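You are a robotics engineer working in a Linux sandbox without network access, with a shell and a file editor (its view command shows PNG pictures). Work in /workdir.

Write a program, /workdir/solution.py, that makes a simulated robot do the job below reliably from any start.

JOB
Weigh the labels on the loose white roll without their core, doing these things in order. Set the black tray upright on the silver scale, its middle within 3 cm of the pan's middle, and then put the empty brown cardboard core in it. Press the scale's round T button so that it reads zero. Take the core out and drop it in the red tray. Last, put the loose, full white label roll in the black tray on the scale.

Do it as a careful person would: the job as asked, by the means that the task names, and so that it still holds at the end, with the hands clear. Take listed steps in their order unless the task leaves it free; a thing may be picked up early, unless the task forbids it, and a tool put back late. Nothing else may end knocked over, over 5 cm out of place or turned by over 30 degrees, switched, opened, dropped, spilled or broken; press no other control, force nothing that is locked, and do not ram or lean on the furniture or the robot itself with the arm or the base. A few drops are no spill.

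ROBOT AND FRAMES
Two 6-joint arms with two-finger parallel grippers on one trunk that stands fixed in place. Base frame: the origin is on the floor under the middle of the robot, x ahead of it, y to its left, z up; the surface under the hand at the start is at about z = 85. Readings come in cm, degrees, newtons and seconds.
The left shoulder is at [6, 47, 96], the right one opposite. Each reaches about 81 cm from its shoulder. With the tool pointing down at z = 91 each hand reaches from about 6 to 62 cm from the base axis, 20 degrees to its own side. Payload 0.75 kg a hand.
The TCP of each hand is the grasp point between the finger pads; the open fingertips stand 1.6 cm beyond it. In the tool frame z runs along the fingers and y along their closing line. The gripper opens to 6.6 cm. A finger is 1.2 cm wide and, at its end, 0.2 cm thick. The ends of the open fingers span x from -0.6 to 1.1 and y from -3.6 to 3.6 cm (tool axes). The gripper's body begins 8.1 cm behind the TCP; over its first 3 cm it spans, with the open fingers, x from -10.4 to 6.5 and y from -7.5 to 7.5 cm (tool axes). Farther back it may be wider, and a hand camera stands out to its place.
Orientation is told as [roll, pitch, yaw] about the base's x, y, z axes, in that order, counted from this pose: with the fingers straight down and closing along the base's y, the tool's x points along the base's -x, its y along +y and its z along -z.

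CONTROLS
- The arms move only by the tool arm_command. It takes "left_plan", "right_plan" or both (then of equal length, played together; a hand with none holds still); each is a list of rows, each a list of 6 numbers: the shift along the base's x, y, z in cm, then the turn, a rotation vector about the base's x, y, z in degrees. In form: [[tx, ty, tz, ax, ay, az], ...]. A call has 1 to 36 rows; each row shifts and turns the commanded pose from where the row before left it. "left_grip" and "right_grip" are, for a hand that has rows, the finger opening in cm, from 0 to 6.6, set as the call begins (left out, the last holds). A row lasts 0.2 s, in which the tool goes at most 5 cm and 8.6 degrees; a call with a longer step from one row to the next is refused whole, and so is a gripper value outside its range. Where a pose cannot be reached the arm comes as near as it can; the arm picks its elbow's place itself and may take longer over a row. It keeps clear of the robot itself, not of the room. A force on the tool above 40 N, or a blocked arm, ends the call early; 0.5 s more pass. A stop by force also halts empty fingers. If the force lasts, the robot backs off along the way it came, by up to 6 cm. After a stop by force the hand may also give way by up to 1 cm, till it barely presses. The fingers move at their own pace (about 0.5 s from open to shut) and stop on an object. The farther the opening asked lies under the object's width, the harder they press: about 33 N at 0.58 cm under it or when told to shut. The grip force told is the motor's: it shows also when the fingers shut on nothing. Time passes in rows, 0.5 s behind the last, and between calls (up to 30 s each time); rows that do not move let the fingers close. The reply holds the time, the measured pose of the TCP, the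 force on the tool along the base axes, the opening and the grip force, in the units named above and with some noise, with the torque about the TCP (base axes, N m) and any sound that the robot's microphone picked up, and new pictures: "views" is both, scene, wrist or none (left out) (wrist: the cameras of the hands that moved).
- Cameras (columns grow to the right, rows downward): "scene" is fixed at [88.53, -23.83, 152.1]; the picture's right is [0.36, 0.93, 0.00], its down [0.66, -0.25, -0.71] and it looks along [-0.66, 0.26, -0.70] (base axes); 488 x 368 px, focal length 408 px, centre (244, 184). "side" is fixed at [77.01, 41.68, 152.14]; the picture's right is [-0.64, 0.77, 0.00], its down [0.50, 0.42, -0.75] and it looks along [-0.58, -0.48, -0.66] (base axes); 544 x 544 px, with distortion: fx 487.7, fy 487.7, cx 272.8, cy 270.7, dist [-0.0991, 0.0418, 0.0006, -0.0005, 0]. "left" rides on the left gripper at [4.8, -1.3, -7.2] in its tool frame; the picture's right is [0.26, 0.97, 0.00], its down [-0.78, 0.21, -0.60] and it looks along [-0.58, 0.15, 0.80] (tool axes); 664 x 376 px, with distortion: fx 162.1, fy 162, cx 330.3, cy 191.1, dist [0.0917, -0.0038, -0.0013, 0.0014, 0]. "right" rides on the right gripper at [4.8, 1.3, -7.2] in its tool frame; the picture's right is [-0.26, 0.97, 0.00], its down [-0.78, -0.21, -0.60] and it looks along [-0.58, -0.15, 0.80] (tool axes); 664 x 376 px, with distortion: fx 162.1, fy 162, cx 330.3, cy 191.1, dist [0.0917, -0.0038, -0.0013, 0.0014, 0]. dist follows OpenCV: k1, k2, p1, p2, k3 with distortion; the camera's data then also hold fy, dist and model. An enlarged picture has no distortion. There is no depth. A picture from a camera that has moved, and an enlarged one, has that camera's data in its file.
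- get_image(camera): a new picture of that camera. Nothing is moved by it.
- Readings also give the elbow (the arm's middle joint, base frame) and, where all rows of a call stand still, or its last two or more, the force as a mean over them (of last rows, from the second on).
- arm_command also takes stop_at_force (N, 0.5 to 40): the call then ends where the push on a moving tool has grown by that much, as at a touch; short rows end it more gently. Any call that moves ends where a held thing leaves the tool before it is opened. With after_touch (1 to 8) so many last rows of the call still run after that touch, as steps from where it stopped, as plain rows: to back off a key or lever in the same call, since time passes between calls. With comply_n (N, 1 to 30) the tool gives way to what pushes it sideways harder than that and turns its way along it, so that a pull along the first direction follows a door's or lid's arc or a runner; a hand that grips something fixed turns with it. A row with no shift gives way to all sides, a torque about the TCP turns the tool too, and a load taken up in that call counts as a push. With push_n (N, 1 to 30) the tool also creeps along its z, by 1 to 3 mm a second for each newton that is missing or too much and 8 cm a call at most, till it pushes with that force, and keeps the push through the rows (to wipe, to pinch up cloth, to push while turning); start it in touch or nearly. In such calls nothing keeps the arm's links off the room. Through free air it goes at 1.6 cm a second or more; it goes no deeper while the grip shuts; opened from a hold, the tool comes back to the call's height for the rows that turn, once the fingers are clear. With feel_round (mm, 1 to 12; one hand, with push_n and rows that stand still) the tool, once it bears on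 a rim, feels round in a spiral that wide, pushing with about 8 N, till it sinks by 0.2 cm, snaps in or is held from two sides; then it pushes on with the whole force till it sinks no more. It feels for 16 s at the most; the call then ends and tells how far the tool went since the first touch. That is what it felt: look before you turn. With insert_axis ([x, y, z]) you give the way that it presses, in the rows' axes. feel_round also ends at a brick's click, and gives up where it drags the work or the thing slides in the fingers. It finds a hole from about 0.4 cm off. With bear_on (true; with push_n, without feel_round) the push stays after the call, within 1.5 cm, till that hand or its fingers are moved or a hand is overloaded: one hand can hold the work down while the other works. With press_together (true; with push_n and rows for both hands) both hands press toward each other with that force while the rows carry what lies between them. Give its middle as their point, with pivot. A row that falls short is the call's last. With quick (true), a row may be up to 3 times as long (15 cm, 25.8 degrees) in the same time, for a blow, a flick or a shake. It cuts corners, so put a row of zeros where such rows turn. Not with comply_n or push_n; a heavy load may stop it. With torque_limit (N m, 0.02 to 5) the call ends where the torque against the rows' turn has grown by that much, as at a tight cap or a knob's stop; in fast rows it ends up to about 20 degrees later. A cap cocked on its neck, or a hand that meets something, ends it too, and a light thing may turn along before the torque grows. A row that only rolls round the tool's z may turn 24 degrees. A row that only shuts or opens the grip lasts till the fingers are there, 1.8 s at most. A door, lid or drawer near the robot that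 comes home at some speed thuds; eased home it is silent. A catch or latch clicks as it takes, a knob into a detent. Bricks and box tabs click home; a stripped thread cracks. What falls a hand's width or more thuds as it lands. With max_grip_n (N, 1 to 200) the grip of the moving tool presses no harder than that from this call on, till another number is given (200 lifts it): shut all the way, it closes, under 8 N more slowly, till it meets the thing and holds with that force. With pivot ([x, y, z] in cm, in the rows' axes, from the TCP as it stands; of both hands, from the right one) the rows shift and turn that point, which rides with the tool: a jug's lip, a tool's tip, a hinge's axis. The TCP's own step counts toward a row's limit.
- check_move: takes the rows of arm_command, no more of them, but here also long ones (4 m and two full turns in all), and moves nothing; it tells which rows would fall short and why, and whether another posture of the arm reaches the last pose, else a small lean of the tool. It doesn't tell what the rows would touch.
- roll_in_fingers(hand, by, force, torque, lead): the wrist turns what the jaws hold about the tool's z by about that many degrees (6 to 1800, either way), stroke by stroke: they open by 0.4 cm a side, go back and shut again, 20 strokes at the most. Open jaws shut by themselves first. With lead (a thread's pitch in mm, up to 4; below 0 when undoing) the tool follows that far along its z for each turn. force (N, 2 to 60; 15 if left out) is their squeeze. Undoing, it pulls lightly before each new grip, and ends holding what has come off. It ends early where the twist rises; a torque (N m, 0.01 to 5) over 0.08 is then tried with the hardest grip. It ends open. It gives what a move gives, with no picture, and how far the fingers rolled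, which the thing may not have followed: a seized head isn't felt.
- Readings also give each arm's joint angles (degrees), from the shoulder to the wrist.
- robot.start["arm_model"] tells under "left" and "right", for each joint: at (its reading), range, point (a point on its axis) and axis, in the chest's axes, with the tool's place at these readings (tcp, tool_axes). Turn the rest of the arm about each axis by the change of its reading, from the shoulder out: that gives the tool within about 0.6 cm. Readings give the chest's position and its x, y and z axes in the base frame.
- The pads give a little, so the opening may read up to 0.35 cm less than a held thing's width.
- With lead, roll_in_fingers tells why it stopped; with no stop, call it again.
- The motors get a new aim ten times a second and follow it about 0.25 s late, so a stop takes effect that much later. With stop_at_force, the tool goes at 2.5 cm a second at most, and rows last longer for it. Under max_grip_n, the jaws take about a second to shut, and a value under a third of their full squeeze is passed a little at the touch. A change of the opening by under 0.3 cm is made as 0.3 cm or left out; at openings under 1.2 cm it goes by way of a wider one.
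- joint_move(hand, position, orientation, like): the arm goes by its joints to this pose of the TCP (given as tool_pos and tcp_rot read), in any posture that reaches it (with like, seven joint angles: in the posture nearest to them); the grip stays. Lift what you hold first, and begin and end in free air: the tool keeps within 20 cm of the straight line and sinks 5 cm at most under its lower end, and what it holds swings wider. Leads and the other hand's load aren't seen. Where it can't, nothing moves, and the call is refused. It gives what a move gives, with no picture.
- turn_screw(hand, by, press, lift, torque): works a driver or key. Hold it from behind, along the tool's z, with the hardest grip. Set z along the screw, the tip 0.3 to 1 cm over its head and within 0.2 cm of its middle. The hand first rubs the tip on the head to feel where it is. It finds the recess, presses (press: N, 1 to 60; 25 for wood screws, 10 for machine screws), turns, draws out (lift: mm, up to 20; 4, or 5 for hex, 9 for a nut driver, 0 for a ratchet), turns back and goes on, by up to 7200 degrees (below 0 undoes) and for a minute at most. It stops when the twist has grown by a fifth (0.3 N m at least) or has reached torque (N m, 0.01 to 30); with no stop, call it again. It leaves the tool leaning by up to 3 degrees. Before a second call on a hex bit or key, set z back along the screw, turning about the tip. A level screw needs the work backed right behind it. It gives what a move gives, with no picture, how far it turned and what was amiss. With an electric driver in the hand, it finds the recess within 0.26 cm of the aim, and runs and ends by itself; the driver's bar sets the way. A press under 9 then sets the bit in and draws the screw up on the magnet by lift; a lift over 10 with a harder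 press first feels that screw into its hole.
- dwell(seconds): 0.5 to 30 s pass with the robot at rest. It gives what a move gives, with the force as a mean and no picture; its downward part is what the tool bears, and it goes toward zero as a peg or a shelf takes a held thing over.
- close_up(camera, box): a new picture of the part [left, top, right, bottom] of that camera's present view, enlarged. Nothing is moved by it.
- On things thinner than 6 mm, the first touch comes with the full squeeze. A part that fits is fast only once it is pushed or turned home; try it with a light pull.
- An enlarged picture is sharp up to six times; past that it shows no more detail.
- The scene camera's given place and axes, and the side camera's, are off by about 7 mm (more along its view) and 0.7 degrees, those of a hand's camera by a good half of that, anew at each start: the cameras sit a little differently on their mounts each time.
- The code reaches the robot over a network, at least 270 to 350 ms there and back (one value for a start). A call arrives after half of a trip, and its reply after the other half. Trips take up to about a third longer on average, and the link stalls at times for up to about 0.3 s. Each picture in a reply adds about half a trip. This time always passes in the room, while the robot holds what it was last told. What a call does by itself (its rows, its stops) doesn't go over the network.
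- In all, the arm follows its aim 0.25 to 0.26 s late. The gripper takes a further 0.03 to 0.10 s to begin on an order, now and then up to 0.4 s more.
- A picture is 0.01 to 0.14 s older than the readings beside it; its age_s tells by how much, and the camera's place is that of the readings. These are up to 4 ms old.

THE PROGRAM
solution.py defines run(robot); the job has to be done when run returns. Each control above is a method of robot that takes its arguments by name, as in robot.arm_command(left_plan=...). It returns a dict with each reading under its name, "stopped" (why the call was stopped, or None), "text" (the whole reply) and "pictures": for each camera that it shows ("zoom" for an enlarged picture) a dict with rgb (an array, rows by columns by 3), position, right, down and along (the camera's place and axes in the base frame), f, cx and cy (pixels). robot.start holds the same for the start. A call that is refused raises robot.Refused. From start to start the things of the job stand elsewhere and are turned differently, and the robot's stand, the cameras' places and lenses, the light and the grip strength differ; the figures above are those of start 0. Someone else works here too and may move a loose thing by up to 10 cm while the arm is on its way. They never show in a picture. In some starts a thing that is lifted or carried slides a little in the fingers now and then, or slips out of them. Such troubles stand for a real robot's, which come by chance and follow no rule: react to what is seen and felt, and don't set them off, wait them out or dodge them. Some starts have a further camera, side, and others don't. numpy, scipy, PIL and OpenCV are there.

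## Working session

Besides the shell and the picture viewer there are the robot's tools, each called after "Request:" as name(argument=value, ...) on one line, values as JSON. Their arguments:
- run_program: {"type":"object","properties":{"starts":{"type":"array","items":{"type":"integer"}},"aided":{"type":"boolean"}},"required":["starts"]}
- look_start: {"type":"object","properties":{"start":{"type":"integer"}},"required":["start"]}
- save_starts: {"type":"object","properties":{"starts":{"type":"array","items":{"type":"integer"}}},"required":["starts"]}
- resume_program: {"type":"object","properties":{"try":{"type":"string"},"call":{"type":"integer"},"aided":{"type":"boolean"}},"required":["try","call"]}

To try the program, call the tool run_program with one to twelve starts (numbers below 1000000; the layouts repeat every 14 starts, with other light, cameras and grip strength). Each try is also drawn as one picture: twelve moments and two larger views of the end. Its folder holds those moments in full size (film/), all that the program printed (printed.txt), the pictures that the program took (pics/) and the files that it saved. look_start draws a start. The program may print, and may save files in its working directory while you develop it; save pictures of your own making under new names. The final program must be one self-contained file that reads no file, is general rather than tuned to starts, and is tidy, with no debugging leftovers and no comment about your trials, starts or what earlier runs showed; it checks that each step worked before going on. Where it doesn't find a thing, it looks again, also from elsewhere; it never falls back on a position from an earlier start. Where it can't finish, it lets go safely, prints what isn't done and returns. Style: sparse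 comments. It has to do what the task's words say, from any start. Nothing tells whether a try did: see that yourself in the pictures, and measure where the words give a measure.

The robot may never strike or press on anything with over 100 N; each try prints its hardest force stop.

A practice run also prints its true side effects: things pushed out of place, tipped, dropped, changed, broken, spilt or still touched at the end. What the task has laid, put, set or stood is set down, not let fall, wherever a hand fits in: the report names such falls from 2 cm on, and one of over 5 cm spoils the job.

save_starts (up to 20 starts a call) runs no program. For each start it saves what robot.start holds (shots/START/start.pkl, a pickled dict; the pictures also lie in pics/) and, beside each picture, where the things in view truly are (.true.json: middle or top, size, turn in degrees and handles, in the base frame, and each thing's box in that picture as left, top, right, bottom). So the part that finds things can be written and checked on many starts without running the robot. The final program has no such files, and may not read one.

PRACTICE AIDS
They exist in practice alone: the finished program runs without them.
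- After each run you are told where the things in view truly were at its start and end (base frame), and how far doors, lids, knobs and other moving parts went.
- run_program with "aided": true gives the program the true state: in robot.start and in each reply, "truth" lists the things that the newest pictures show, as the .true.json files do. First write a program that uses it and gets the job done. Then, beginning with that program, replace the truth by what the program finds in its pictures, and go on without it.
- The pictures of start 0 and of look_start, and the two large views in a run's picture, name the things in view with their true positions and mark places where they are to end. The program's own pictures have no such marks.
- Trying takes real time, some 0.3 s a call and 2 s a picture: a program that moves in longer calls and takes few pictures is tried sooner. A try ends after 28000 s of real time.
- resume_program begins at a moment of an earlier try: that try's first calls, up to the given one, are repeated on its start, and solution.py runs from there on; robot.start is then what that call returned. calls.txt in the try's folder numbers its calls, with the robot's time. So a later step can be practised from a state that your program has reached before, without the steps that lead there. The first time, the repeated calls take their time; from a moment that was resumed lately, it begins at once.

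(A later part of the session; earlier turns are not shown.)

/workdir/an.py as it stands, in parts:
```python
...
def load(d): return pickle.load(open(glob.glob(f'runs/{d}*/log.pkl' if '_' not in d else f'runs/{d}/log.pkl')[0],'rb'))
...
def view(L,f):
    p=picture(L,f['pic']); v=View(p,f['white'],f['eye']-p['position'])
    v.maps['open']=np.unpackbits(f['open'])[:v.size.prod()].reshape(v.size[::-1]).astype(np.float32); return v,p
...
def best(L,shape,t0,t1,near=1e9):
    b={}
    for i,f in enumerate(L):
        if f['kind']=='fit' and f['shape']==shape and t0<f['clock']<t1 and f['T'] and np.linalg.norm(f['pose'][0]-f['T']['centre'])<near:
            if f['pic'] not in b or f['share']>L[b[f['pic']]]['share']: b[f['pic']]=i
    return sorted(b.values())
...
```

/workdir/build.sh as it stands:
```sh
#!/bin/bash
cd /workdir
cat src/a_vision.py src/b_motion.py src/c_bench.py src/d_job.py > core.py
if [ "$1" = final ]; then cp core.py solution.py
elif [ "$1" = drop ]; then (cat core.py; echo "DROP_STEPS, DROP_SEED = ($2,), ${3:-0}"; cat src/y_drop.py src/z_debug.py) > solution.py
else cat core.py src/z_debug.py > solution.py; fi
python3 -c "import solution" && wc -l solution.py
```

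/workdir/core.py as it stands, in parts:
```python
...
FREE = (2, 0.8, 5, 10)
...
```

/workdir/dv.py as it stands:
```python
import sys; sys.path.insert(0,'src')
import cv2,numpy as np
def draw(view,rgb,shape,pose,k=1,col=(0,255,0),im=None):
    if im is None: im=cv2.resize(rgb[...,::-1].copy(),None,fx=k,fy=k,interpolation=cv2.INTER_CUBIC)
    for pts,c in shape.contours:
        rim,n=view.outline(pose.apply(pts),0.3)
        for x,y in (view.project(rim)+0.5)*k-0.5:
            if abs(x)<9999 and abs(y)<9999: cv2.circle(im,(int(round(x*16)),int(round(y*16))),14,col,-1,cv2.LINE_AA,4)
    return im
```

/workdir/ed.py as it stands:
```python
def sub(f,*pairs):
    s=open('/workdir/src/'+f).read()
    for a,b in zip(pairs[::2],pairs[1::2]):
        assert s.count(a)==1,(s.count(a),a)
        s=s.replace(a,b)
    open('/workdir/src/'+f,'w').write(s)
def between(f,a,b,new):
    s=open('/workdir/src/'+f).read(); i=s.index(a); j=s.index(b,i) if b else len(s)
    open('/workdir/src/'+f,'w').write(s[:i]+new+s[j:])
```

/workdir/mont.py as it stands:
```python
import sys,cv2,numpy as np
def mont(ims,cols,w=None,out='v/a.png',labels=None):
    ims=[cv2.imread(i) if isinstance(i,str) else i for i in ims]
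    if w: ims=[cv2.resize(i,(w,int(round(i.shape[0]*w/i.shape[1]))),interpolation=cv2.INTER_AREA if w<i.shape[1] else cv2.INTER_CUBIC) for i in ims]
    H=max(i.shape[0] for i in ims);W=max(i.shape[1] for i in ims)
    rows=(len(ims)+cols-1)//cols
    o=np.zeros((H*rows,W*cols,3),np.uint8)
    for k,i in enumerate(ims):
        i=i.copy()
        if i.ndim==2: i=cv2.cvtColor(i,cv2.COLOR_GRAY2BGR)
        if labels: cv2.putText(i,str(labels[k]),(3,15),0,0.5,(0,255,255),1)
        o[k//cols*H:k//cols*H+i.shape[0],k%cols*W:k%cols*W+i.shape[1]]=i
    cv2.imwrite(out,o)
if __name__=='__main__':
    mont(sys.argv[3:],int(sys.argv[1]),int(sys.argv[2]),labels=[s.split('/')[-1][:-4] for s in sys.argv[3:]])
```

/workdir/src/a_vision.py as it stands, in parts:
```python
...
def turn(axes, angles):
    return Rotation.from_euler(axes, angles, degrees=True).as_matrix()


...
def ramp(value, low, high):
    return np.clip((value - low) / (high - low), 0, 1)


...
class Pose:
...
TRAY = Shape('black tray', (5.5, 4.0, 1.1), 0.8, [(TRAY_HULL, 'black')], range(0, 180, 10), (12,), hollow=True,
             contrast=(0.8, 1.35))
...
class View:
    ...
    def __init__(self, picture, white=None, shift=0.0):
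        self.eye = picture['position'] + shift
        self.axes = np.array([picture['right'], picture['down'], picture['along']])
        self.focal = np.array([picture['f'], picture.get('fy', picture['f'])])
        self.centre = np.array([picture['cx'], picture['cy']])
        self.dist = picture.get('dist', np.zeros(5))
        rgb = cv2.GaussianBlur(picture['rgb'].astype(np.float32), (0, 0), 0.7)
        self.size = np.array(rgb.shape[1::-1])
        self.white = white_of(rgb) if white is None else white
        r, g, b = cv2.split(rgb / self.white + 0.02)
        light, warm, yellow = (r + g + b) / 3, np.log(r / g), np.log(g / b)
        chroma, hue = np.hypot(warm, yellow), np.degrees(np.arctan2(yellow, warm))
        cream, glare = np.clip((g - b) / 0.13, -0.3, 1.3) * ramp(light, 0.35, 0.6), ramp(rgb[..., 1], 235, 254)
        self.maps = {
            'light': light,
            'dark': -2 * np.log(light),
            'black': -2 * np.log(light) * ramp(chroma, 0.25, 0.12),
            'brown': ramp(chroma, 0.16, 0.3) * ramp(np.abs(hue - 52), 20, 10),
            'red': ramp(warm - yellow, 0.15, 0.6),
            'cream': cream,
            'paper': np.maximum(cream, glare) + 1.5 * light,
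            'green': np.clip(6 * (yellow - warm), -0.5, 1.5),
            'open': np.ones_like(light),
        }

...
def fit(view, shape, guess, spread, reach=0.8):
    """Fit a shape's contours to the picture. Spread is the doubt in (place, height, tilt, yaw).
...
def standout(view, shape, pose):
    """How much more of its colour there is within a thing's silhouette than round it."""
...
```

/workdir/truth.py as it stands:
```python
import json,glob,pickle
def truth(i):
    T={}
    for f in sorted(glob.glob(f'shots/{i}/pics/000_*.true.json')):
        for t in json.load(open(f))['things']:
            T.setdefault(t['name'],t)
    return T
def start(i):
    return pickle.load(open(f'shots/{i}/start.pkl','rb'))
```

View /workdir/v/a.png

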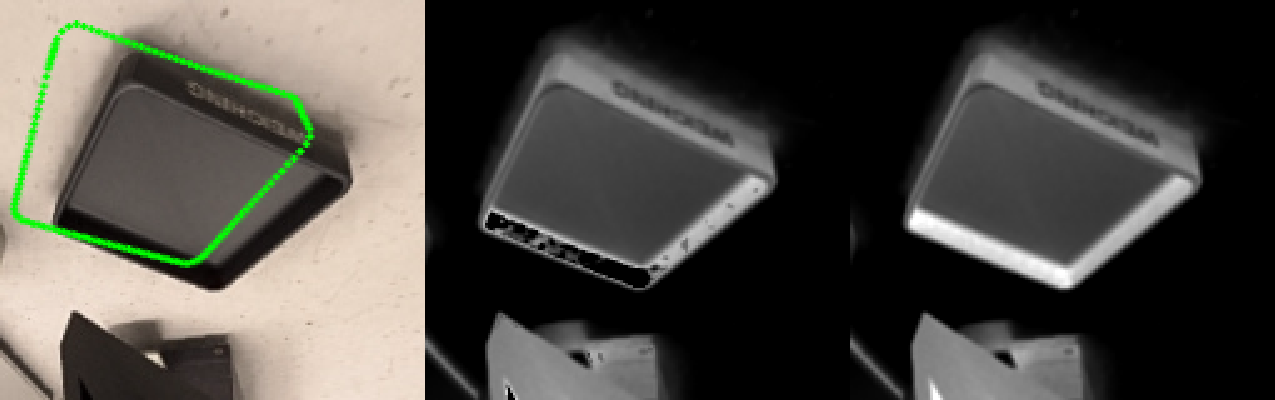

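```bash
cd /workdir && cat t15.py; cat > t26.py <<'E'
"""refit logged wrist pictures of the tray on the table from the truth; share and tilt"""
from an import *
from multiprocessing import Pool
def one(d):
    L=pickle.load(open(d,'rb')); o=[]
    for i in best(L,'black tray',0,1e9,near=6):
        f=L[i]
        if f['share']<0.4 or f['T'].get('tilt',0)>1 or 'spot' not in f['tag']: continue
        v,_=view(L,f); g=Pose(f['pose'][0],turn('z',Pose(*f['pose']).yaw))
        p,s=fit(v,TRAY,g,FREE); p,s=fit(v,TRAY,p,FREE)
        o.append((d[5:-8],i,s,p.tilt,standout(v,TRAY,p),'pick' in f['tag']))
    return o
if __name__=='__main__':
    with Pool(2) as P: R=sum(P.map(one,sorted(glob.glob('runs/01[4-8]_*/log.pkl')+glob.glob('runs/02*/log.pkl'))),[])
    for pk in (True,False):
        A=np.array([r[2:5] for r in R if r[5]==pk]); print('pick' if pk else 'container',len(A),'share',np.percentile(A[:,0],[0,5,25,50]),'tilt',np.percentile(A[:,1],[50,95,100]),'standout',np.percentile(A[:,2],[0,5,50]))
        print([(r[0],r[1],round(r[2],2),round(r[3])) for r in R if r[5]==pk and (r[3]>8 or r[2]<(0.7 if pk else 0.45))][:14])
E
python3 t26.py; python3 - <<'E'
from ed import *
sub('a_vision.py',"ramp(chroma, 0.25, 0.12),","ramp(chroma * ramp(light, 0, 0.25), 0.25, 0.12),")
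E
./build.sh; python3 t26.py
```

```text
from t13 import *
B=Bench.__new__(Bench)
def two(a):
    k,target,off=a; c=C[k]; v,_=mk(c,target); sh=SH[c['shape']]; rng=np.random.default_rng(k)
    P=as_gripped(sh,Pose(*c["pose"])); d=heading(rng.uniform(0,360))*off+UP*rng.normal()*0.5*(off>1)
    s=B.spot(v,sh,Pose(P.p+d,P.R),5 if off>1 else 1.5)
    ref=BUTTON if sh is SCALE else np.zeros(3)
    return np.nan if s is None else np.linalg.norm(s.apply(ref)-Pose(*c['pose']).apply(ref))
if __name__=='__main__':
    with Pool(2) as P:
      for n in sys.argv[1].split(','):
        K=[k for k,c in enumerate(C) if c['shape']==n and c['pic'][1] in('left','right') and c['share']>0.45 and (c['T'].get('tilt') or 0)<3 and (n=='core' or Pose(*c['pose']).tilt<8)]
        for far in (True,False):
          Q=[k for k in K if (C[k]['eye'][2]-C[k]['pose'][0][2]>15)==far]; Q=Q[::max(1,len(Q)//30)]
          for t in (0,250,280):
            R=np.array(P.map(two,[(k,t,2.5 if far else 0.5) for k in Q]))
            print(n,'far' if far else 'near',t,len(Q),'lost',np.isnan(R).sum(),'err',np.nanpercentile(R,[50,90,100]))
pick 215 share [0.52 0.64 0.77 0.83] tilt [2.03 6.52 9.8 ] standout [1.09 1.5  2.13]
[('014_start16', 38, 0.7, 1), ('014_start18', 61, 0.61, 0), ('014_start18', 96, 0.69, 2), ('014_start18', 117, 0.56, 1), ('014_start19', 29, 0.7, 6), ('014_start23', 72, 0.61, 3), ('015_start13', 68, 0.73, 9), ('015_start16', 41, 0.68, 0), ('015_start16', 261, 0.63, 1), ('015_start18', 48, 0.66, 2), ('015_start18', 72, 0.59, 1), ('015_start25', 41, 0.7, 3), ('016_start16', 93, 0.69, 1), ('016_start28', 35, 0.65, 5)]
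container 78 share [0.28 0.51 0.63 0.68] tilt [ 3.08  8.31 15.2 ] standout [1.46 1.92 2.36]
[('014_start22', 520, 0.47, 8), ('015_start22', 490, 0.36, 3), ('016_start16', 326, 0.63, 10), ('016_start28', 250, 0.78, 9), ('017_start36', 694, 0.28, 1), ('018_start40', 165, 0.37, 13), ('021_start111', 406, 0.71, 15)]
1058 solution.py
pick 215 share [0.52 0.66 0.8  0.85] tilt [ 2.16  6.45 10.02] standout [1.11 1.47 2.16]
[('014_start18', 61, 0.52, 1), ('014_start18', 96, 0.69, 2), ('014_start18', 117, 0.57, 1), ('014_start19', 29, 0.7, 6), ('014_start23', 72, 0.66, 3), ('015_start13', 68, 0.74, 9), ('015_start16', 261, 0.66, 2), ('015_start18', 48, 0.66, 1), ('015_start18', 72, 0.57, 1), ('016_start39', 50, 0.7, 2), ('016_start39', 56, 0.52, 2), ('017_start29', 118, 0.66, 3), ('017_start29', 132, 0.63, 2), ('017_start32', 65, 0.59, 1)]
container 78 share [0.19 0.54 0.63 0.68] tilt [ 3.07  7.33 22.12] standout [1.46 1.99 2.39]
[('014_start22', 520, 0.38, 2), ('015_start22', 490, 0.66, 22), ('016_start28', 250, 0.8, 8), ('017_start36', 694, 0.19, 3), ('018_start40', 165, 0.41, 13), ('021_start111', 406, 0.75, 15)]
```

```bash
cd /workdir && cat > t27.py <<'E'
from an import *
from dv import draw
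ims=[]
for a in sys.argv[1:]:
    d,i=a.split(':'); L=load(d); f=L[int(i)]; v,pic=view(L,f); g=Pose(f['pose'][0],turn('z',Pose(*f['pose']).yaw))
    p,s=fit(v,TRAY,g,FREE); p,s=fit(v,TRAY,p,FREE)
    im=draw(v,pic['rgb'],TRAY,p,1)[0:260,130:560].copy(); cv2.putText(im,f'{a} {s:.2f} {p.tilt:.0f}',(3,14),0,0.5,(0,0,255),1); ims.append(im)
ims+=[0*ims[0]]*(-len(ims)%3)
cv2.imwrite('v/a.png',np.vstack([np.hstack(ims[k:k+3]) for k in range(0,len(ims),3)]))
E
python3 t27.py 021_start111:50 014_start18:61 014_start18:117 016_start39:56 017_start32:65 015_start13:68 015_start22:490 018_start40:165 021_start111:406
```

```text
(no output)
```

View /workdir/v/a.png

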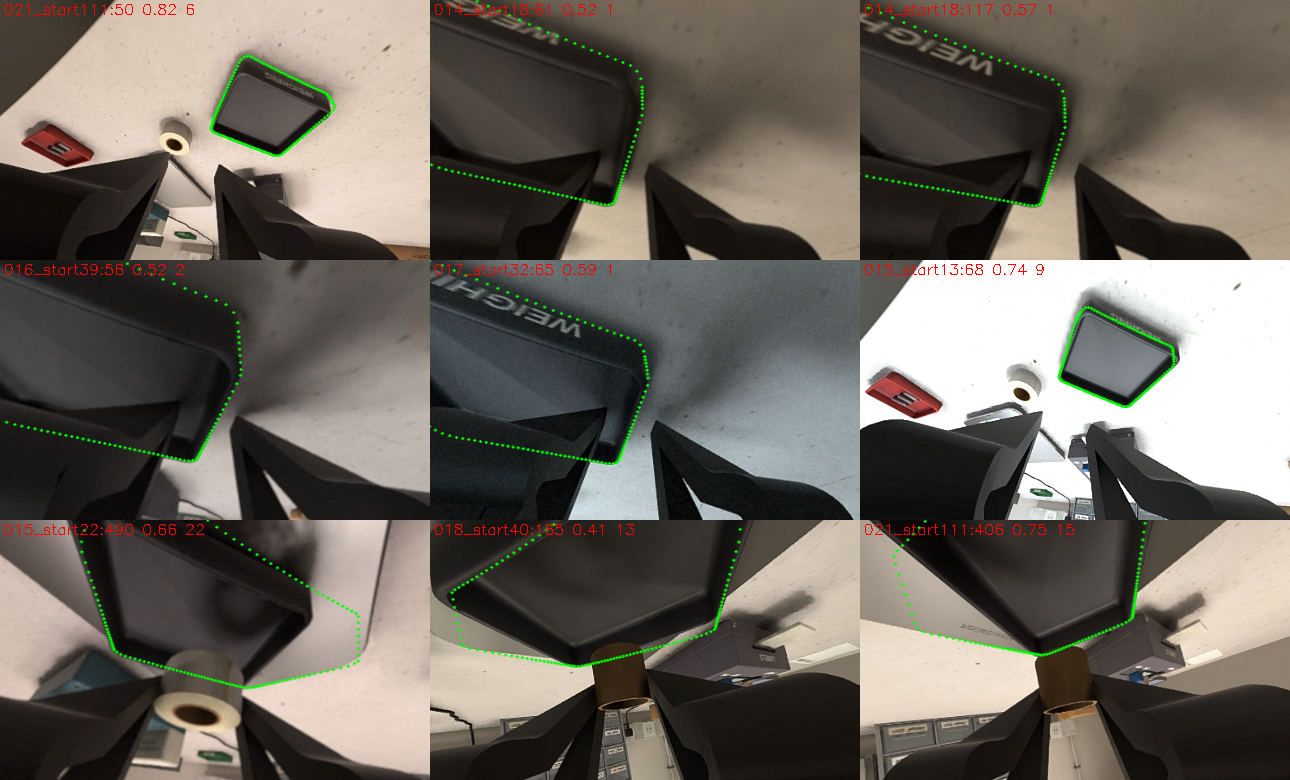

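```bash
cd /workdir && timeout 570 python3 t21.py 0 | cut -c1-260
```

```text
0 black tray | scene rank>0 [] lost [] true [0.9  0.96] false [0.63 0.79] | side rank>0 [] lost [] true [0.93 0.96] false [0.64 0.81]
0 red tray | scene rank>0 [] lost [] true [0.86 0.93] false [0.39 0.5 ] | side rank>0 [] lost [] true [0.88 0.93] false [0.36 0.49]
0 core | scene rank>0 [1, 2, 3, 9, 10, 11] lost [] true [0.55 0.92] false [0.83 0.98] | side rank>0 [1, 3, 5, 9, 13, 20] lost [] true [0.4  0.98] false [0.84 0.92]
0 label roll | scene rank>0 [] lost [] true [0.96 0.97] false [0.52 0.82] | side rank>0 [6] lost [] true [0.95 0.97] false [0.51 0.76]
0 scale | scene rank>0 [15, 34, 37, 51] lost [] true [0.64 0.88] false [0.66 0.75] | side rank>0 [2, 7, 10, 16, 17, 24] lost [6, 28, 40, 54] true [0.   0.87] false [0.7  0.77]
```

```bash
cd /workdir && ./build.sh final && cp solution.py final_v2.py && diff final_v1.py final_v2.py
```

```text
996 solution.py
184c184
<             'black': -2 * np.log(light) * ramp(chroma, 0.25, 0.12),
---
>             'black': -2 * np.log(light) * ramp(chroma * ramp(light, 0, 0.25), 0.25, 0.12),
```

Request:
run_program(starts=[200,201,202,203,204,206,207,208,209,210,211,213])

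```text
start 200: the program ran to its end; ended at 247 s after 158 calls; force stops 0; side effects: none; picture: runs/022_start200/film.png
truly, at the start (base frame, cm): weighing tray middle [33.5, 20.1, 86.1], turned -69.0 degrees; parts scale pan top [49.8, 0.0, 86.8], turned -90.0 degrees; empty label core middle [29.0, -5.2, 86.3], turned -39.0 degrees; parts scale tare button middle [39.4, -5.5, 86.9], slid to -0.0 (shut 0.0, open 0.2); reject tray middle [29.0, -14.0, 86.1], turned -90.0 degrees; spare label roll middle [32.2, 9.3, 86.3], turned 7.0 degrees; 1000 microfarad 16 volt radial capacitor middle [29.0, -11.4, 86.0], turned 0.0 degrees; 1000 microfarad 16 volt radial capacitor middle [29.0, -14.0, 86.0], turned 8.0 degrees; 1000 microfarad 16 volt radial capacitor middle [29.0, -16.6, 86.0], turned 16.0 degrees; tester cover middle [51.4, -17.8, 92.0], turned to -0.0 degrees (shut 0.0, open 100.0); parts scale middle [48.0, 0.0, 85.9], turned -90.0 degrees; tester start key middle [50.8, -26.5, 90.2], slid to -0.0 (shut 0.0, open 0.2); printer switch middle [53.3, 16.7, 91.3], slid to 0.0 (shut 0.0, open 1.4); print key middle [53.1, 23.5, 90.7], slid to -0.0 (shut 0.0, open 0.2); tester switch middle [50.5, -31.3, 90.8], slid to 0.0 (shut 0.0, open 1.4); capacitor tester middle [56.0, -24.0, 90.0], turned -90.0 degrees
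truly, at the end (base frame, cm): weighing tray middle [48.8, 0.7, 87.9], turned -109.0 degrees; parts scale pan top [49.8, 0.0, 86.8], turned -90.0 degrees; empty label core middle [31.2, -17.8, 87.2], turned -34.0 degrees; parts scale tare button middle [39.4, -5.5, 86.9], slid to -0.0 (shut 0.0, open 0.2); reject tray middle [29.0, -14.0, 86.1], turned -90.0 degrees; spare label roll middle [48.6, 0.9, 88.5], turned 13.0 degrees; 1000 microfarad 16 volt radial capacitor middle [29.0, -16.5, 86.0], turned 17.0 degrees; 1000 microfarad 16 volt radial capacitor middle [29.0, -14.0, 86.0], turned 8.0 degrees; 1000 microfarad 16 volt radial capacitor middle [29.0, -11.4, 86.0], turned 0.0 degrees; tester switch middle [50.5, -31.3, 90.8], slid to 0.0 (shut 0.0, open 1.4); tester start key middle [50.8, -26.5, 90.2], slid to -0.0 (shut 0.0, open 0.2); print key middle [53.1, 23.5, 90.7], slid to -0.0 (shut 0.0, open 0.2); tester cover middle [51.4, -17.8, 92.0], turned to -0.0 degrees (shut 0.0, open 100.0); tester dial middle [56.8, -27.5, 90.9], turned to 0.0 degrees (shut 0.0, open 120.0); printer switch middle [53.3, 16.7, 91.3], slid to 0.0 (shut 0.0, open 1.4); capacitor tester middle [56.0, -24.0, 90.0], turned -90.0 degrees
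truly, parts that move: parts scale tare button slides from 0 (shut) to 2 (open) mm: -0 at the start, -0 to 2 on the way, -0 at the end; tester cover turns from 0 (shut) to 100 (open) degrees: -0 at the start, -0 to -0 on the way, -0 at the end; tester start key slides from 0 (shut) to 2 (open) mm: -0 at the start, -0 to -0 on the way, -0 at the end; printer switch slides from 0 (shut) to 14 (open) mm: 0 at the start, 0 to 0 on the way, 0 at the end; print key slides from 0 (shut) to 2 (open) mm: -0 at the start, -0 to -0 on the way, -0 at the end; tester switch slides from 0 (shut) to 14 (open) mm: 0 at the start, 0 to 0 on the way, 0 at the end; tester dial turns from 0 (shut) to 120 (open) degrees: 0 at the start, 0 to 0 on the way, 0 at the end; printer lid turns from 0 (shut) to 100 (open) degrees: -0 at the start, -0 to -0 on the way, -0 at the end
Next: set the black tray on the scale
Next: put the core in the black tray
Trouble: the core is not where it was expected
Next: put the core in the black tray
Next: zero the scale
Next: drop the core in the red tray
Next: put the label roll in the black tray
Done: the scale shows the weight of the labels without their core.

start 201: the program ran to its end; ended at 255 s after 162 calls; force stops 0; side effects: none; picture: runs/022_start201/film.png
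truly, at the start (base frame, cm): weighing tray middle [34.4, 19.8, 86.1], turned -136.0 degrees; parts scale pan top [49.8, 0.0, 86.8], turned -90.0 degrees; empty label core middle [31.4, -25.5, 86.3], turned -26.0 degrees; parts scale tare button middle [39.4, -5.5, 86.9], slid to -0.0 (shut 0.0, open 0.2); reject tray middle [29.0, -14.0, 86.1], turned -90.0 degrees; spare label roll middle [23.3, 2.0, 86.3], turned 105.0 degrees; 1000 microfarad 16 volt radial capacitor middle [29.0, -16.6, 86.0], turned 16.0 degrees; 1000 microfarad 16 volt radial capacitor middle [29.0, -14.0, 86.0], turned 8.0 degrees; 1000 microfarad 16 volt radial capacitor middle [29.0, -11.4, 86.0], turned 0.0 degrees; tester cover middle [51.4, -17.8, 92.0], turned to -0.0 degrees (shut 0.0, open 100.0); tester start key middle [50.8, -26.5, 90.2], slid to -0.0 (shut 0.0, open 0.2); parts scale middle [48.0, 0.0, 85.9], turned -90.0 degrees; tester switch middle [50.5, -31.3, 90.8], slid to 0.0 (shut 0.0, open 1.4); printer switch middle [53.3, 16.7, 91.3], slid to 0.0 (shut 0.0, open 1.4); tester dial middle [56.8, -27.5, 90.9], turned to 0.0 degrees (shut 0.0, open 120.0); capacitor tester middle [56.0, -24.0, 90.0], turned -90.0 degrees
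truly, at the end (base frame, cm): weighing tray middle [50.2, -0.1, 87.9], turned -120.0 degrees; parts scale pan top [49.8, 0.0, 86.8], turned -90.0 degrees; empty label core middle [27.0, -10.8, 87.2], turned -27.0 degrees; parts scale tare button middle [39.4, -5.5, 86.9], slid to -0.0 (shut 0.0, open 0.2); reject tray middle [29.0, -14.0, 86.1], turned -90.0 degrees; spare label roll middle [50.2, -0.1, 88.5], turned 110.0 degrees; 1000 microfarad 16 volt radial capacitor middle [29.0, -16.6, 86.0], turned 16.0 degrees; 1000 microfarad 16 volt radial capacitor middle [29.0, -14.0, 86.0], turned 8.0 degrees; 1000 microfarad 16 volt radial capacitor middle [29.0, -11.4, 86.0], turned 0.0 degrees; tester switch middle [50.5, -31.3, 90.8], slid to 0.0 (shut 0.0, open 1.4); tester start key middle [50.8, -26.5, 90.2], slid to -0.0 (shut 0.0, open 0.2); tester cover middle [51.4, -17.8, 92.0], turned to -0.0 degrees (shut 0.0, open 100.0); print key middle [53.1, 23.5, 90.7], slid to -0.0 (shut 0.0, open 0.2); tester dial middle [56.8, -27.5, 90.9], turned to 0.0 degrees (shut 0.0, open 120.0); printer switch middle [53.3, 16.7, 91.3], slid to 0.0 (shut 0.0, open 1.4); capacitor tester middle [56.0, -24.0, 90.0], turned -90.0 degrees
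truly, parts that move: parts scale tare button slides from 0 (shut) to 2 (open) mm: -0 at the start, -0 to 2 on the way, -0 at the end; tester cover turns from 0 (shut) to 100 (open) degrees: -0 at the start, -0 to -0 on the way, -0 at the end; tester start key slides from 0 (shut) to 2 (open) mm: -0 at the start, -0 to -0 on the way, -0 at the end; tester switch slides from 0 (shut) to 14 (open) mm: 0 at the start, 0 to 0 on the way, 0 at the end; printer switch slides from 0 (shut) to 14 (open) mm: 0 at the start, 0 to 0 on the way, 0 at the end; tester dial turns from 0 (shut) to 120 (open) degrees: 0 at the start, 0 to 0 on the way, 0 at the end; print key slides from 0 (shut) to 2 (open) mm: -0 at the start, -0 to -0 on the way, -0 at the end; printer lid turns from 0 (shut) to 100 (open) degrees: -0 at the start, -0 to -0 on the way, -0 at the end
Next: set the black tray on the scale
Next: put the core in the black tray
Next: zero the scale
Next: drop the core in the red tray
Next: put the label roll in the black tray
Trouble: stopped in row 1 (left hand): the held thing left the tool; the commanded pose is now the measured one
Next: put the label roll in the black tray
Done: the scale shows the weight of the labels without their core.

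start 202: the program ran to its end; ended at 239 s after 177 calls; force stops 0; side effects: none; picture: runs/022_start202/film.png
truly, at the start (base frame, cm): weighing tray middle [40.2, 25.4, 86.1], turned -34.0 degrees; parts scale pan top [54.8, -5.0, 86.8], turned -90.0 degrees; empty label core middle [41.6, -30.4, 86.3], turned -34.0 degrees; parts scale tare button middle [44.4, -10.5, 86.9], slid to -0.0 (shut 0.0, open 0.2); reject tray middle [34.0, -19.0, 86.1], turned -90.0 degrees; spare label roll middle [34.3, 5.6, 86.3], turned -70.0 degrees; 1000 microfarad 16 volt radial capacitor middle [34.0, -21.6, 86.0], turned 16.0 degrees; 1000 microfarad 16 volt radial capacitor middle [34.0, -19.0, 86.0], turned 8.0 degrees; 1000 microfarad 16 volt radial capacitor middle [34.0, -16.4, 86.0], turned 0.0 degrees; tester cover middle [56.4, -22.8, 92.0], turned to -0.0 degrees (shut 0.0, open 100.0); tester start key middle [55.8, -31.5, 90.2], slid to -0.0 (shut 0.0, open 0.2); tester switch middle [55.5, -36.3, 90.8], slid to 0.0 (shut 0.0, open 1.4); parts scale middle [53.0, -5.0, 85.9], turned -90.0 degrees; tester dial middle [61.8, -32.5, 90.9], turned to 0.0 degrees (shut 0.0, open 120.0); capacitor tester middle [61.0, -29.0, 90.0], turned -90.0 degrees; printer switch middle [58.3, 11.7, 91.3], slid to 0.0 (shut 0.0, open 1.4)
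truly, at the end (base frame, cm): weighing tray middle [54.7, -6.1, 87.9], turned -60.0 degrees; parts scale pan top [54.8, -5.0, 86.8], turned -90.0 degrees; empty label core middle [36.3, -15.8, 87.2], turned -41.0 degrees; parts scale tare button middle [44.4, -10.5, 86.9], slid to -0.0 (shut 0.0, open 0.2); reject tray middle [34.2, -19.0, 86.1], turned -91.0 degrees; spare label roll middle [54.9, -6.1, 88.5], turned -82.0 degrees; 1000 microfarad 16 volt radial capacitor middle [34.2, -21.6, 86.1], turned 15.0 degrees; 1000 microfarad 16 volt radial capacitor middle [34.2, -19.0, 86.1], turned 7.0 degrees; 1000 microfarad 16 volt radial capacitor middle [34.5, -16.1, 86.0], turned -1.0 degrees; tester switch middle [55.5, -36.3, 90.8], slid to 0.0 (shut 0.0, open 1.4); tester start key middle [55.8, -31.5, 90.2], slid to -0.0 (shut 0.0, open 0.2); tester cover middle [56.4, -22.8, 92.0], turned to -0.0 degrees (shut 0.0, open 100.0); print key middle [58.1, 18.5, 90.7], slid to -0.0 (shut 0.0, open 0.2); tester dial middle [61.8, -32.5, 90.9], turned to 0.0 degrees (shut 0.0, open 120.0); capacitor tester middle [61.0, -29.0, 90.0], turned -90.0 degrees; lot card middle [57.0, 52.0, 85.0], turned -90.0 degrees
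truly, parts that move: parts scale tare button slides from 0 (shut) to 2 (open) mm: -0 at the start, -0 to -0 on the way, -0 at the end; tester cover turns from 0 (shut) to 100 (open) degrees: -0 at the start, -0 to -0 on the way, -0 at the end; tester start key slides from 0 (shut) to 2 (open) mm: -0 at the start, -0 to -0 on the way, -0 at the end; tester switch slides from 0 (shut) to 14 (open) mm: 0 at the start, 0 to 0 on the way, 0 at the end; tester dial turns from 0 (shut) to 120 (open) degrees: 0 at the start, 0 to 0 on the way, 0 at the end; printer switch slides from 0 (shut) to 14 (open) mm: 0 at the start, 0 to 0 on the way, 0 at the end; print key slides from 0 (shut) to 2 (open) mm: -0 at the start, -0 to -0 on the way, -0 at the end; printer lid turns from 0 (shut) to 100 (open) degrees: -0 at the start, -0 to -0 on the way, -0 at the end
Next: set the black tray on the scale
Next: put the core in the black tray
Next: zero the scale
Next: drop the core in the red tray
Next: put the label roll in the black tray
Done: the scale shows the weight of the labels without their core.

start 203: the program ran to its end; ended at 249 s after 166 calls; force stops 0; side effects: none; picture: runs/022_start203/film.png
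truly, at the start (base frame, cm): weighing tray middle [29.8, 22.4, 86.1], turned 11.0 degrees; parts scale pan top [49.8, 0.0, 86.8], turned -90.0 degrees; empty label core middle [42.0, -28.1, 86.3], turned 106.0 degrees; parts scale tare button middle [39.4, -5.5, 86.9], slid to -0.0 (shut 0.0, open 0.2); reject tray middle [29.0, -14.0, 86.1], turned -90.0 degrees; spare label roll middle [23.1, 12.5, 86.3], turned -176.0 degrees; 1000 microfarad 16 volt radial capacitor middle [29.0, -11.4, 86.0], turned 0.0 degrees; 1000 microfarad 16 volt radial capacitor middle [29.0, -14.0, 86.0], turned 8.0 degrees; 1000 microfarad 16 volt radial capacitor middle [29.0, -16.6, 86.0], turned 16.0 degrees; parts scale middle [48.0, 0.0, 85.9], turned -90.0 degrees; printer switch middle [53.3, 16.7, 91.3], slid to 0.0 (shut 0.0, open 1.4); tester cover middle [51.4, -17.8, 92.0], turned to -0.0 degrees (shut 0.0, open 100.0); print key middle [53.1, 23.5, 90.7], slid to -0.0 (shut 0.0, open 0.2); tester start key middle [50.8, -26.5, 90.2], slid to -0.0 (shut 0.0, open 0.2); label printer middle [56.1, 20.0, 87.7], turned -90.0 degrees; tester switch middle [50.5, -31.3, 90.8], slid to 0.0 (shut 0.0, open 1.4)
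truly, at the end (base frame, cm): weighing tray middle [49.2, 0.3, 87.9], turned 40.0 degrees; parts scale pan top [49.8, 0.0, 86.8], turned -90.0 degrees; empty label core middle [31.2, -10.6, 87.2], turned 158.0 degrees; parts scale tare button middle [39.4, -5.5, 86.9], slid to -0.0 (shut 0.0, open 0.2); reject tray middle [29.1, -13.8, 86.1], turned -90.0 degrees; spare label roll middle [49.3, 0.7, 88.5], turned 178.0 degrees; 1000 microfarad 16 volt radial capacitor middle [29.0, -16.4, 86.1], turned 16.0 degrees; 1000 microfarad 16 volt radial capacitor middle [29.1, -13.8, 86.1], turned 8.0 degrees; 1000 microfarad 16 volt radial capacitor middle [29.2, -11.2, 86.0], turned -1.0 degrees; tester switch middle [50.5, -31.3, 90.8], slid to 0.0 (shut 0.0, open 1.4); tester start key middle [50.8, -26.5, 90.2], slid to -0.0 (shut 0.0, open 0.2); print key middle [53.1, 23.5, 90.7], slid to -0.0 (shut 0.0, open 0.2); tester cover middle [51.4, -17.8, 92.0], turned to -0.0 degrees (shut 0.0, open 100.0); printer switch middle [53.3, 16.7, 91.3], slid to 0.0 (shut 0.0, open 1.4); tester dial middle [56.8, -27.5, 90.9], turned to 0.0 degrees (shut 0.0, open 120.0); capacitor tester middle [56.0, -24.0, 90.0], turned -90.0 degrees
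truly, parts that move: parts scale tare button slides from 0 (shut) to 2 (open) mm: -0 at the start, -0 to 2 on the way, -0 at the end; printer switch slides from 0 (shut) to 14 (open) mm: 0 at the start, 0 to 0 on the way, 0 at the end; tester cover turns from 0 (shut) to 100 (open) degrees: -0 at the start, -0 to -0 on the way, -0 at the end; print key slides from 0 (shut) to 2 (open) mm: -0 at the start, -0 to -0 on the way, -0 at the end; tester start key slides from 0 (shut) to 2 (open) mm: -0 at the start, -0 to -0 on the way, -0 at the end; tester switch slides from 0 (shut) to 14 (open) mm: 0 at the start, 0 to 0 on the way, 0 at the end; tester dial turns from 0 (shut) to 120 (open) degrees: 0 at the start, 0 to 0 on the way, 0 at the end; printer lid turns from 0 (shut) to 100 (open) degrees: -0 at the start, -0 to -0 on the way, -0 at the end
Next: set the black tray on the scale
Next: put the core in the black tray
Trouble: the core is not where it was expected
Next: put the core in the black tray
Next: zero the scale
Next: drop the core in the red tray
Next: put the label roll in the black tray
Done: the scale shows the weight of the labels without their core.

start 204: the program ran to its end; ended at 222 s after 150 calls; force stops 0; side effects: none; picture: runs/022_start204/film.png
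truly, at the start (base frame, cm): weighing tray middle [37.4, 28.6, 86.1], turned 37.0 degrees; parts scale pan top [49.8, 0.0, 86.8], turned -90.0 degrees; empty label core middle [39.0, -27.8, 86.3], turned -168.0 degrees; parts scale tare button middle [39.4, -5.5, 86.9], slid to -0.0 (shut 0.0, open 0.2); reject tray middle [29.0, -14.0, 86.1], turned -90.0 degrees; spare label roll middle [24.4, 10.8, 86.3], turned -149.0 degrees; 1000 microfarad 16 volt radial capacitor middle [29.0, -16.6, 86.0], turned 16.0 degrees; 1000 microfarad 16 volt radial capacitor middle [29.0, -14.0, 86.0], turned 8.0 degrees; 1000 microfarad 16 volt radial capacitor middle [29.0, -11.4, 86.0], turned 0.0 degrees; tester cover middle [51.4, -17.8, 92.0], turned to -0.0 degrees (shut 0.0, open 100.0); tester start key middle [50.8, -26.5, 90.2], slid to -0.0 (shut 0.0, open 0.2); tester switch middle [50.5, -31.3, 90.8], slid to 0.0 (shut 0.0, open 1.4); parts scale middle [48.0, 0.0, 85.9], turned -90.0 degrees; tester dial middle [56.8, -27.5, 90.9], turned to 0.0 degrees (shut 0.0, open 120.0); capacitor tester middle [56.0, -24.0, 90.0], turned -90.0 degrees; printer switch middle [53.3, 16.7, 91.3], slid to 0.0 (shut 0.0, open 1.4)
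truly, at the end (base frame, cm): weighing tray middle [49.7, -0.5, 87.9], turned 37.0 degrees; parts scale pan top [49.8, 0.0, 86.8], turned -90.0 degrees; empty label core middle [31.1, -10.5, 87.2], turned -162.0 degrees; parts scale tare button middle [39.4, -5.5, 86.9], slid to -0.0 (shut 0.0, open 0.2); reject tray middle [29.0, -14.0, 86.1], turned -90.0 degrees; spare label roll middle [50.7, -0.7, 88.5], turned -155.0 degrees; 1000 microfarad 16 volt radial capacitor middle [29.0, -16.6, 86.0], turned 16.0 degrees; 1000 microfarad 16 volt radial capacitor middle [29.0, -14.0, 86.0], turned 8.0 degrees; tester switch middle [50.5, -31.3, 90.8], slid to 0.0 (shut 0.0, open 1.4); 1000 microfarad 16 volt radial capacitor middle [29.5, -11.0, 86.0], turned 0.0 degrees; tester start key middle [50.8, -26.5, 90.2], slid to -0.0 (shut 0.0, open 0.2); tester cover middle [51.4, -17.8, 92.0], turned to -0.0 degrees (shut 0.0, open 100.0); print key middle [53.1, 23.5, 90.7], slid to -0.0 (shut 0.0, open 0.2); tester dial middle [56.8, -27.5, 90.9], turned to 0.0 degrees (shut 0.0, open 120.0); printer switch middle [53.3, 16.7, 91.3], slid to 0.0 (shut 0.0, open 1.4); capacitor tester middle [56.0, -24.0, 90.0], turned -90.0 degrees
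truly, parts that move: parts scale tare button slides from 0 (shut) to 2 (open) mm: -0 at the start, -0 to 2 on the way, -0 at the end; tester cover turns from 0 (shut) to 100 (open) degrees: -0 at the start, -0 to -0 on the way, -0 at the end; tester start key slides from 0 (shut) to 2 (open) mm: -0 at the start, -0 to -0 on the way, -0 at the end; tester switch slides from 0 (shut) to 14 (open) mm: 0 at the start, 0 to 0 on the way, 0 at the end; tester dial turns from 0 (shut) to 120 (open) degrees: 0 at the start, 0 to 0 on the way, 0 at the end; printer switch slides from 0 (shut) to 14 (open) mm: 0 at the start, 0 to 0 on the way, 0 at the end; print key slides from 0 (shut) to 2 (open) mm: -0 at the start, -0 to -0 on the way, -0 at the end; printer lid turns from 0 (shut) to 100 (open) degrees: -0 at the start, -0 to -0 on the way, -0 at the end
Next: set the black tray on the scale
Next: put the core in the black tray
Next: zero the scale
Next: drop the core in the red tray
Next: put the label roll in the black tray
Done: the scale shows the weight of the labels without their core.

start 206: the program ran to its end; ended at 231 s after 168 calls; force stops 0; side effects: none; picture: runs/022_start206/film.png
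truly, at the start (base frame, cm): weighing tray middle [33.6, 24.7, 86.1], turned 45.0 degrees; parts scale pan top [49.8, 5.0, 86.8], turned -90.0 degrees; empty label core middle [37.7, -12.0, 86.3], turned 8.0 degrees; parts scale tare button middle [39.4, -0.5, 86.9], slid to -0.0 (shut 0.0, open 0.2); reject tray middle [29.0, -9.0, 86.1], turned -90.0 degrees; spare label roll middle [31.5, 5.8, 86.3], turned 122.0 degrees; 1000 microfarad 16 volt radial capacitor middle [29.0, -9.0, 86.0], turned 8.0 degrees; 1000 microfarad 16 volt radial capacitor middle [29.0, -11.6, 86.0], turned 16.0 degrees; 1000 microfarad 16 volt radial capacitor middle [29.0, -6.4, 86.0], turned 0.0 degrees; tester cover middle [51.4, -12.8, 92.0], turned to -0.0 degrees (shut 0.0, open 100.0); tester start key middle [50.8, -21.5, 90.2], slid to -0.0 (shut 0.0, open 0.2); parts scale middle [48.0, 5.0, 85.9], turned -90.0 degrees; tester switch middle [50.5, -26.3, 90.8], slid to 0.0 (shut 0.0, open 1.4); printer switch middle [53.3, 21.7, 91.3], slid to 0.0 (shut 0.0, open 1.4); tester dial middle [56.8, -22.5, 90.9], turned to 0.0 degrees (shut 0.0, open 120.0); capacitor tester middle [56.0, -19.0, 90.0], turned -90.0 degrees
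truly, at the end (base frame, cm): weighing tray middle [49.5, 5.1, 87.9], turned 40.0 degrees; parts scale pan top [49.8, 5.0, 86.8], turned -90.0 degrees; empty label core middle [26.9, -12.5, 87.2], turned 12.0 degrees; parts scale tare button middle [39.4, -0.5, 86.9], slid to -0.0 (shut 0.0, open 0.2); reject tray middle [29.0, -9.0, 86.1], turned -90.0 degrees; spare label roll middle [49.3, 5.1, 88.5], turned 127.0 degrees; 1000 microfarad 16 volt radial capacitor middle [29.0, -11.6, 86.0], turned 16.0 degrees; tester switch middle [50.5, -26.3, 90.8], slid to 0.0 (shut 0.0, open 1.4); 1000 microfarad 16 volt radial capacitor middle [29.0, -9.0, 86.0], turned 8.0 degrees; print key middle [53.1, 28.5, 90.7], slid to -0.0 (shut 0.0, open 0.2); tester start key middle [50.8, -21.5, 90.2], slid to -0.0 (shut 0.0, open 0.2); 1000 microfarad 16 volt radial capacitor middle [29.0, -6.4, 86.0], turned 0.0 degrees; printer switch middle [53.3, 21.7, 91.3], slid to 0.0 (shut 0.0, open 1.4); tester cover middle [51.4, -12.8, 92.0], turned to -0.0 degrees (shut 0.0, open 100.0); tester dial middle [56.8, -22.5, 90.9], turned to 0.0 degrees (shut 0.0, open 120.0); label printer middle [56.1, 25.0, 87.7], turned -90.0 degrees
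truly, parts that move: parts scale tare button slides from 0 (shut) to 2 (open) mm: -0 at the start, -0 to 2 on the way, -0 at the end; tester cover turns from 0 (shut) to 100 (open) degrees: -0 at the start, -0 to -0 on the way, -0 at the end; tester start key slides from 0 (shut) to 2 (open) mm: -0 at the start, -0 to -0 on the way, -0 at the end; tester switch slides from 0 (shut) to 14 (open) mm: 0 at the start, 0 to 0 on the way, 0 at the end; printer switch slides from 0 (shut) to 14 (open) mm: 0 at the start, 0 to 0 on the way, 0 at the end; tester dial turns from 0 (shut) to 120 (open) degrees: 0 at the start, 0 to 0 on the way, 0 at the end; print key slides from 0 (shut) to 2 (open) mm: -0 at the start, -0 to -0 on the way, -0 at the end; printer lid turns from 0 (shut) to 100 (open) degrees: -0 at the start, -0 to -0 on the way, -0 at the end
Next: set the black tray on the scale
Next: put the core in the black tray
Next: zero the scale
Next: drop the core in the red tray
Next: put the label roll in the black tray
Done: the scale shows the weight of the labels without their core.

start 207: the program ran to its end; ended at 211 s after 148 calls; force stops 0; side effects: none; picture: runs/022_start207/film.png
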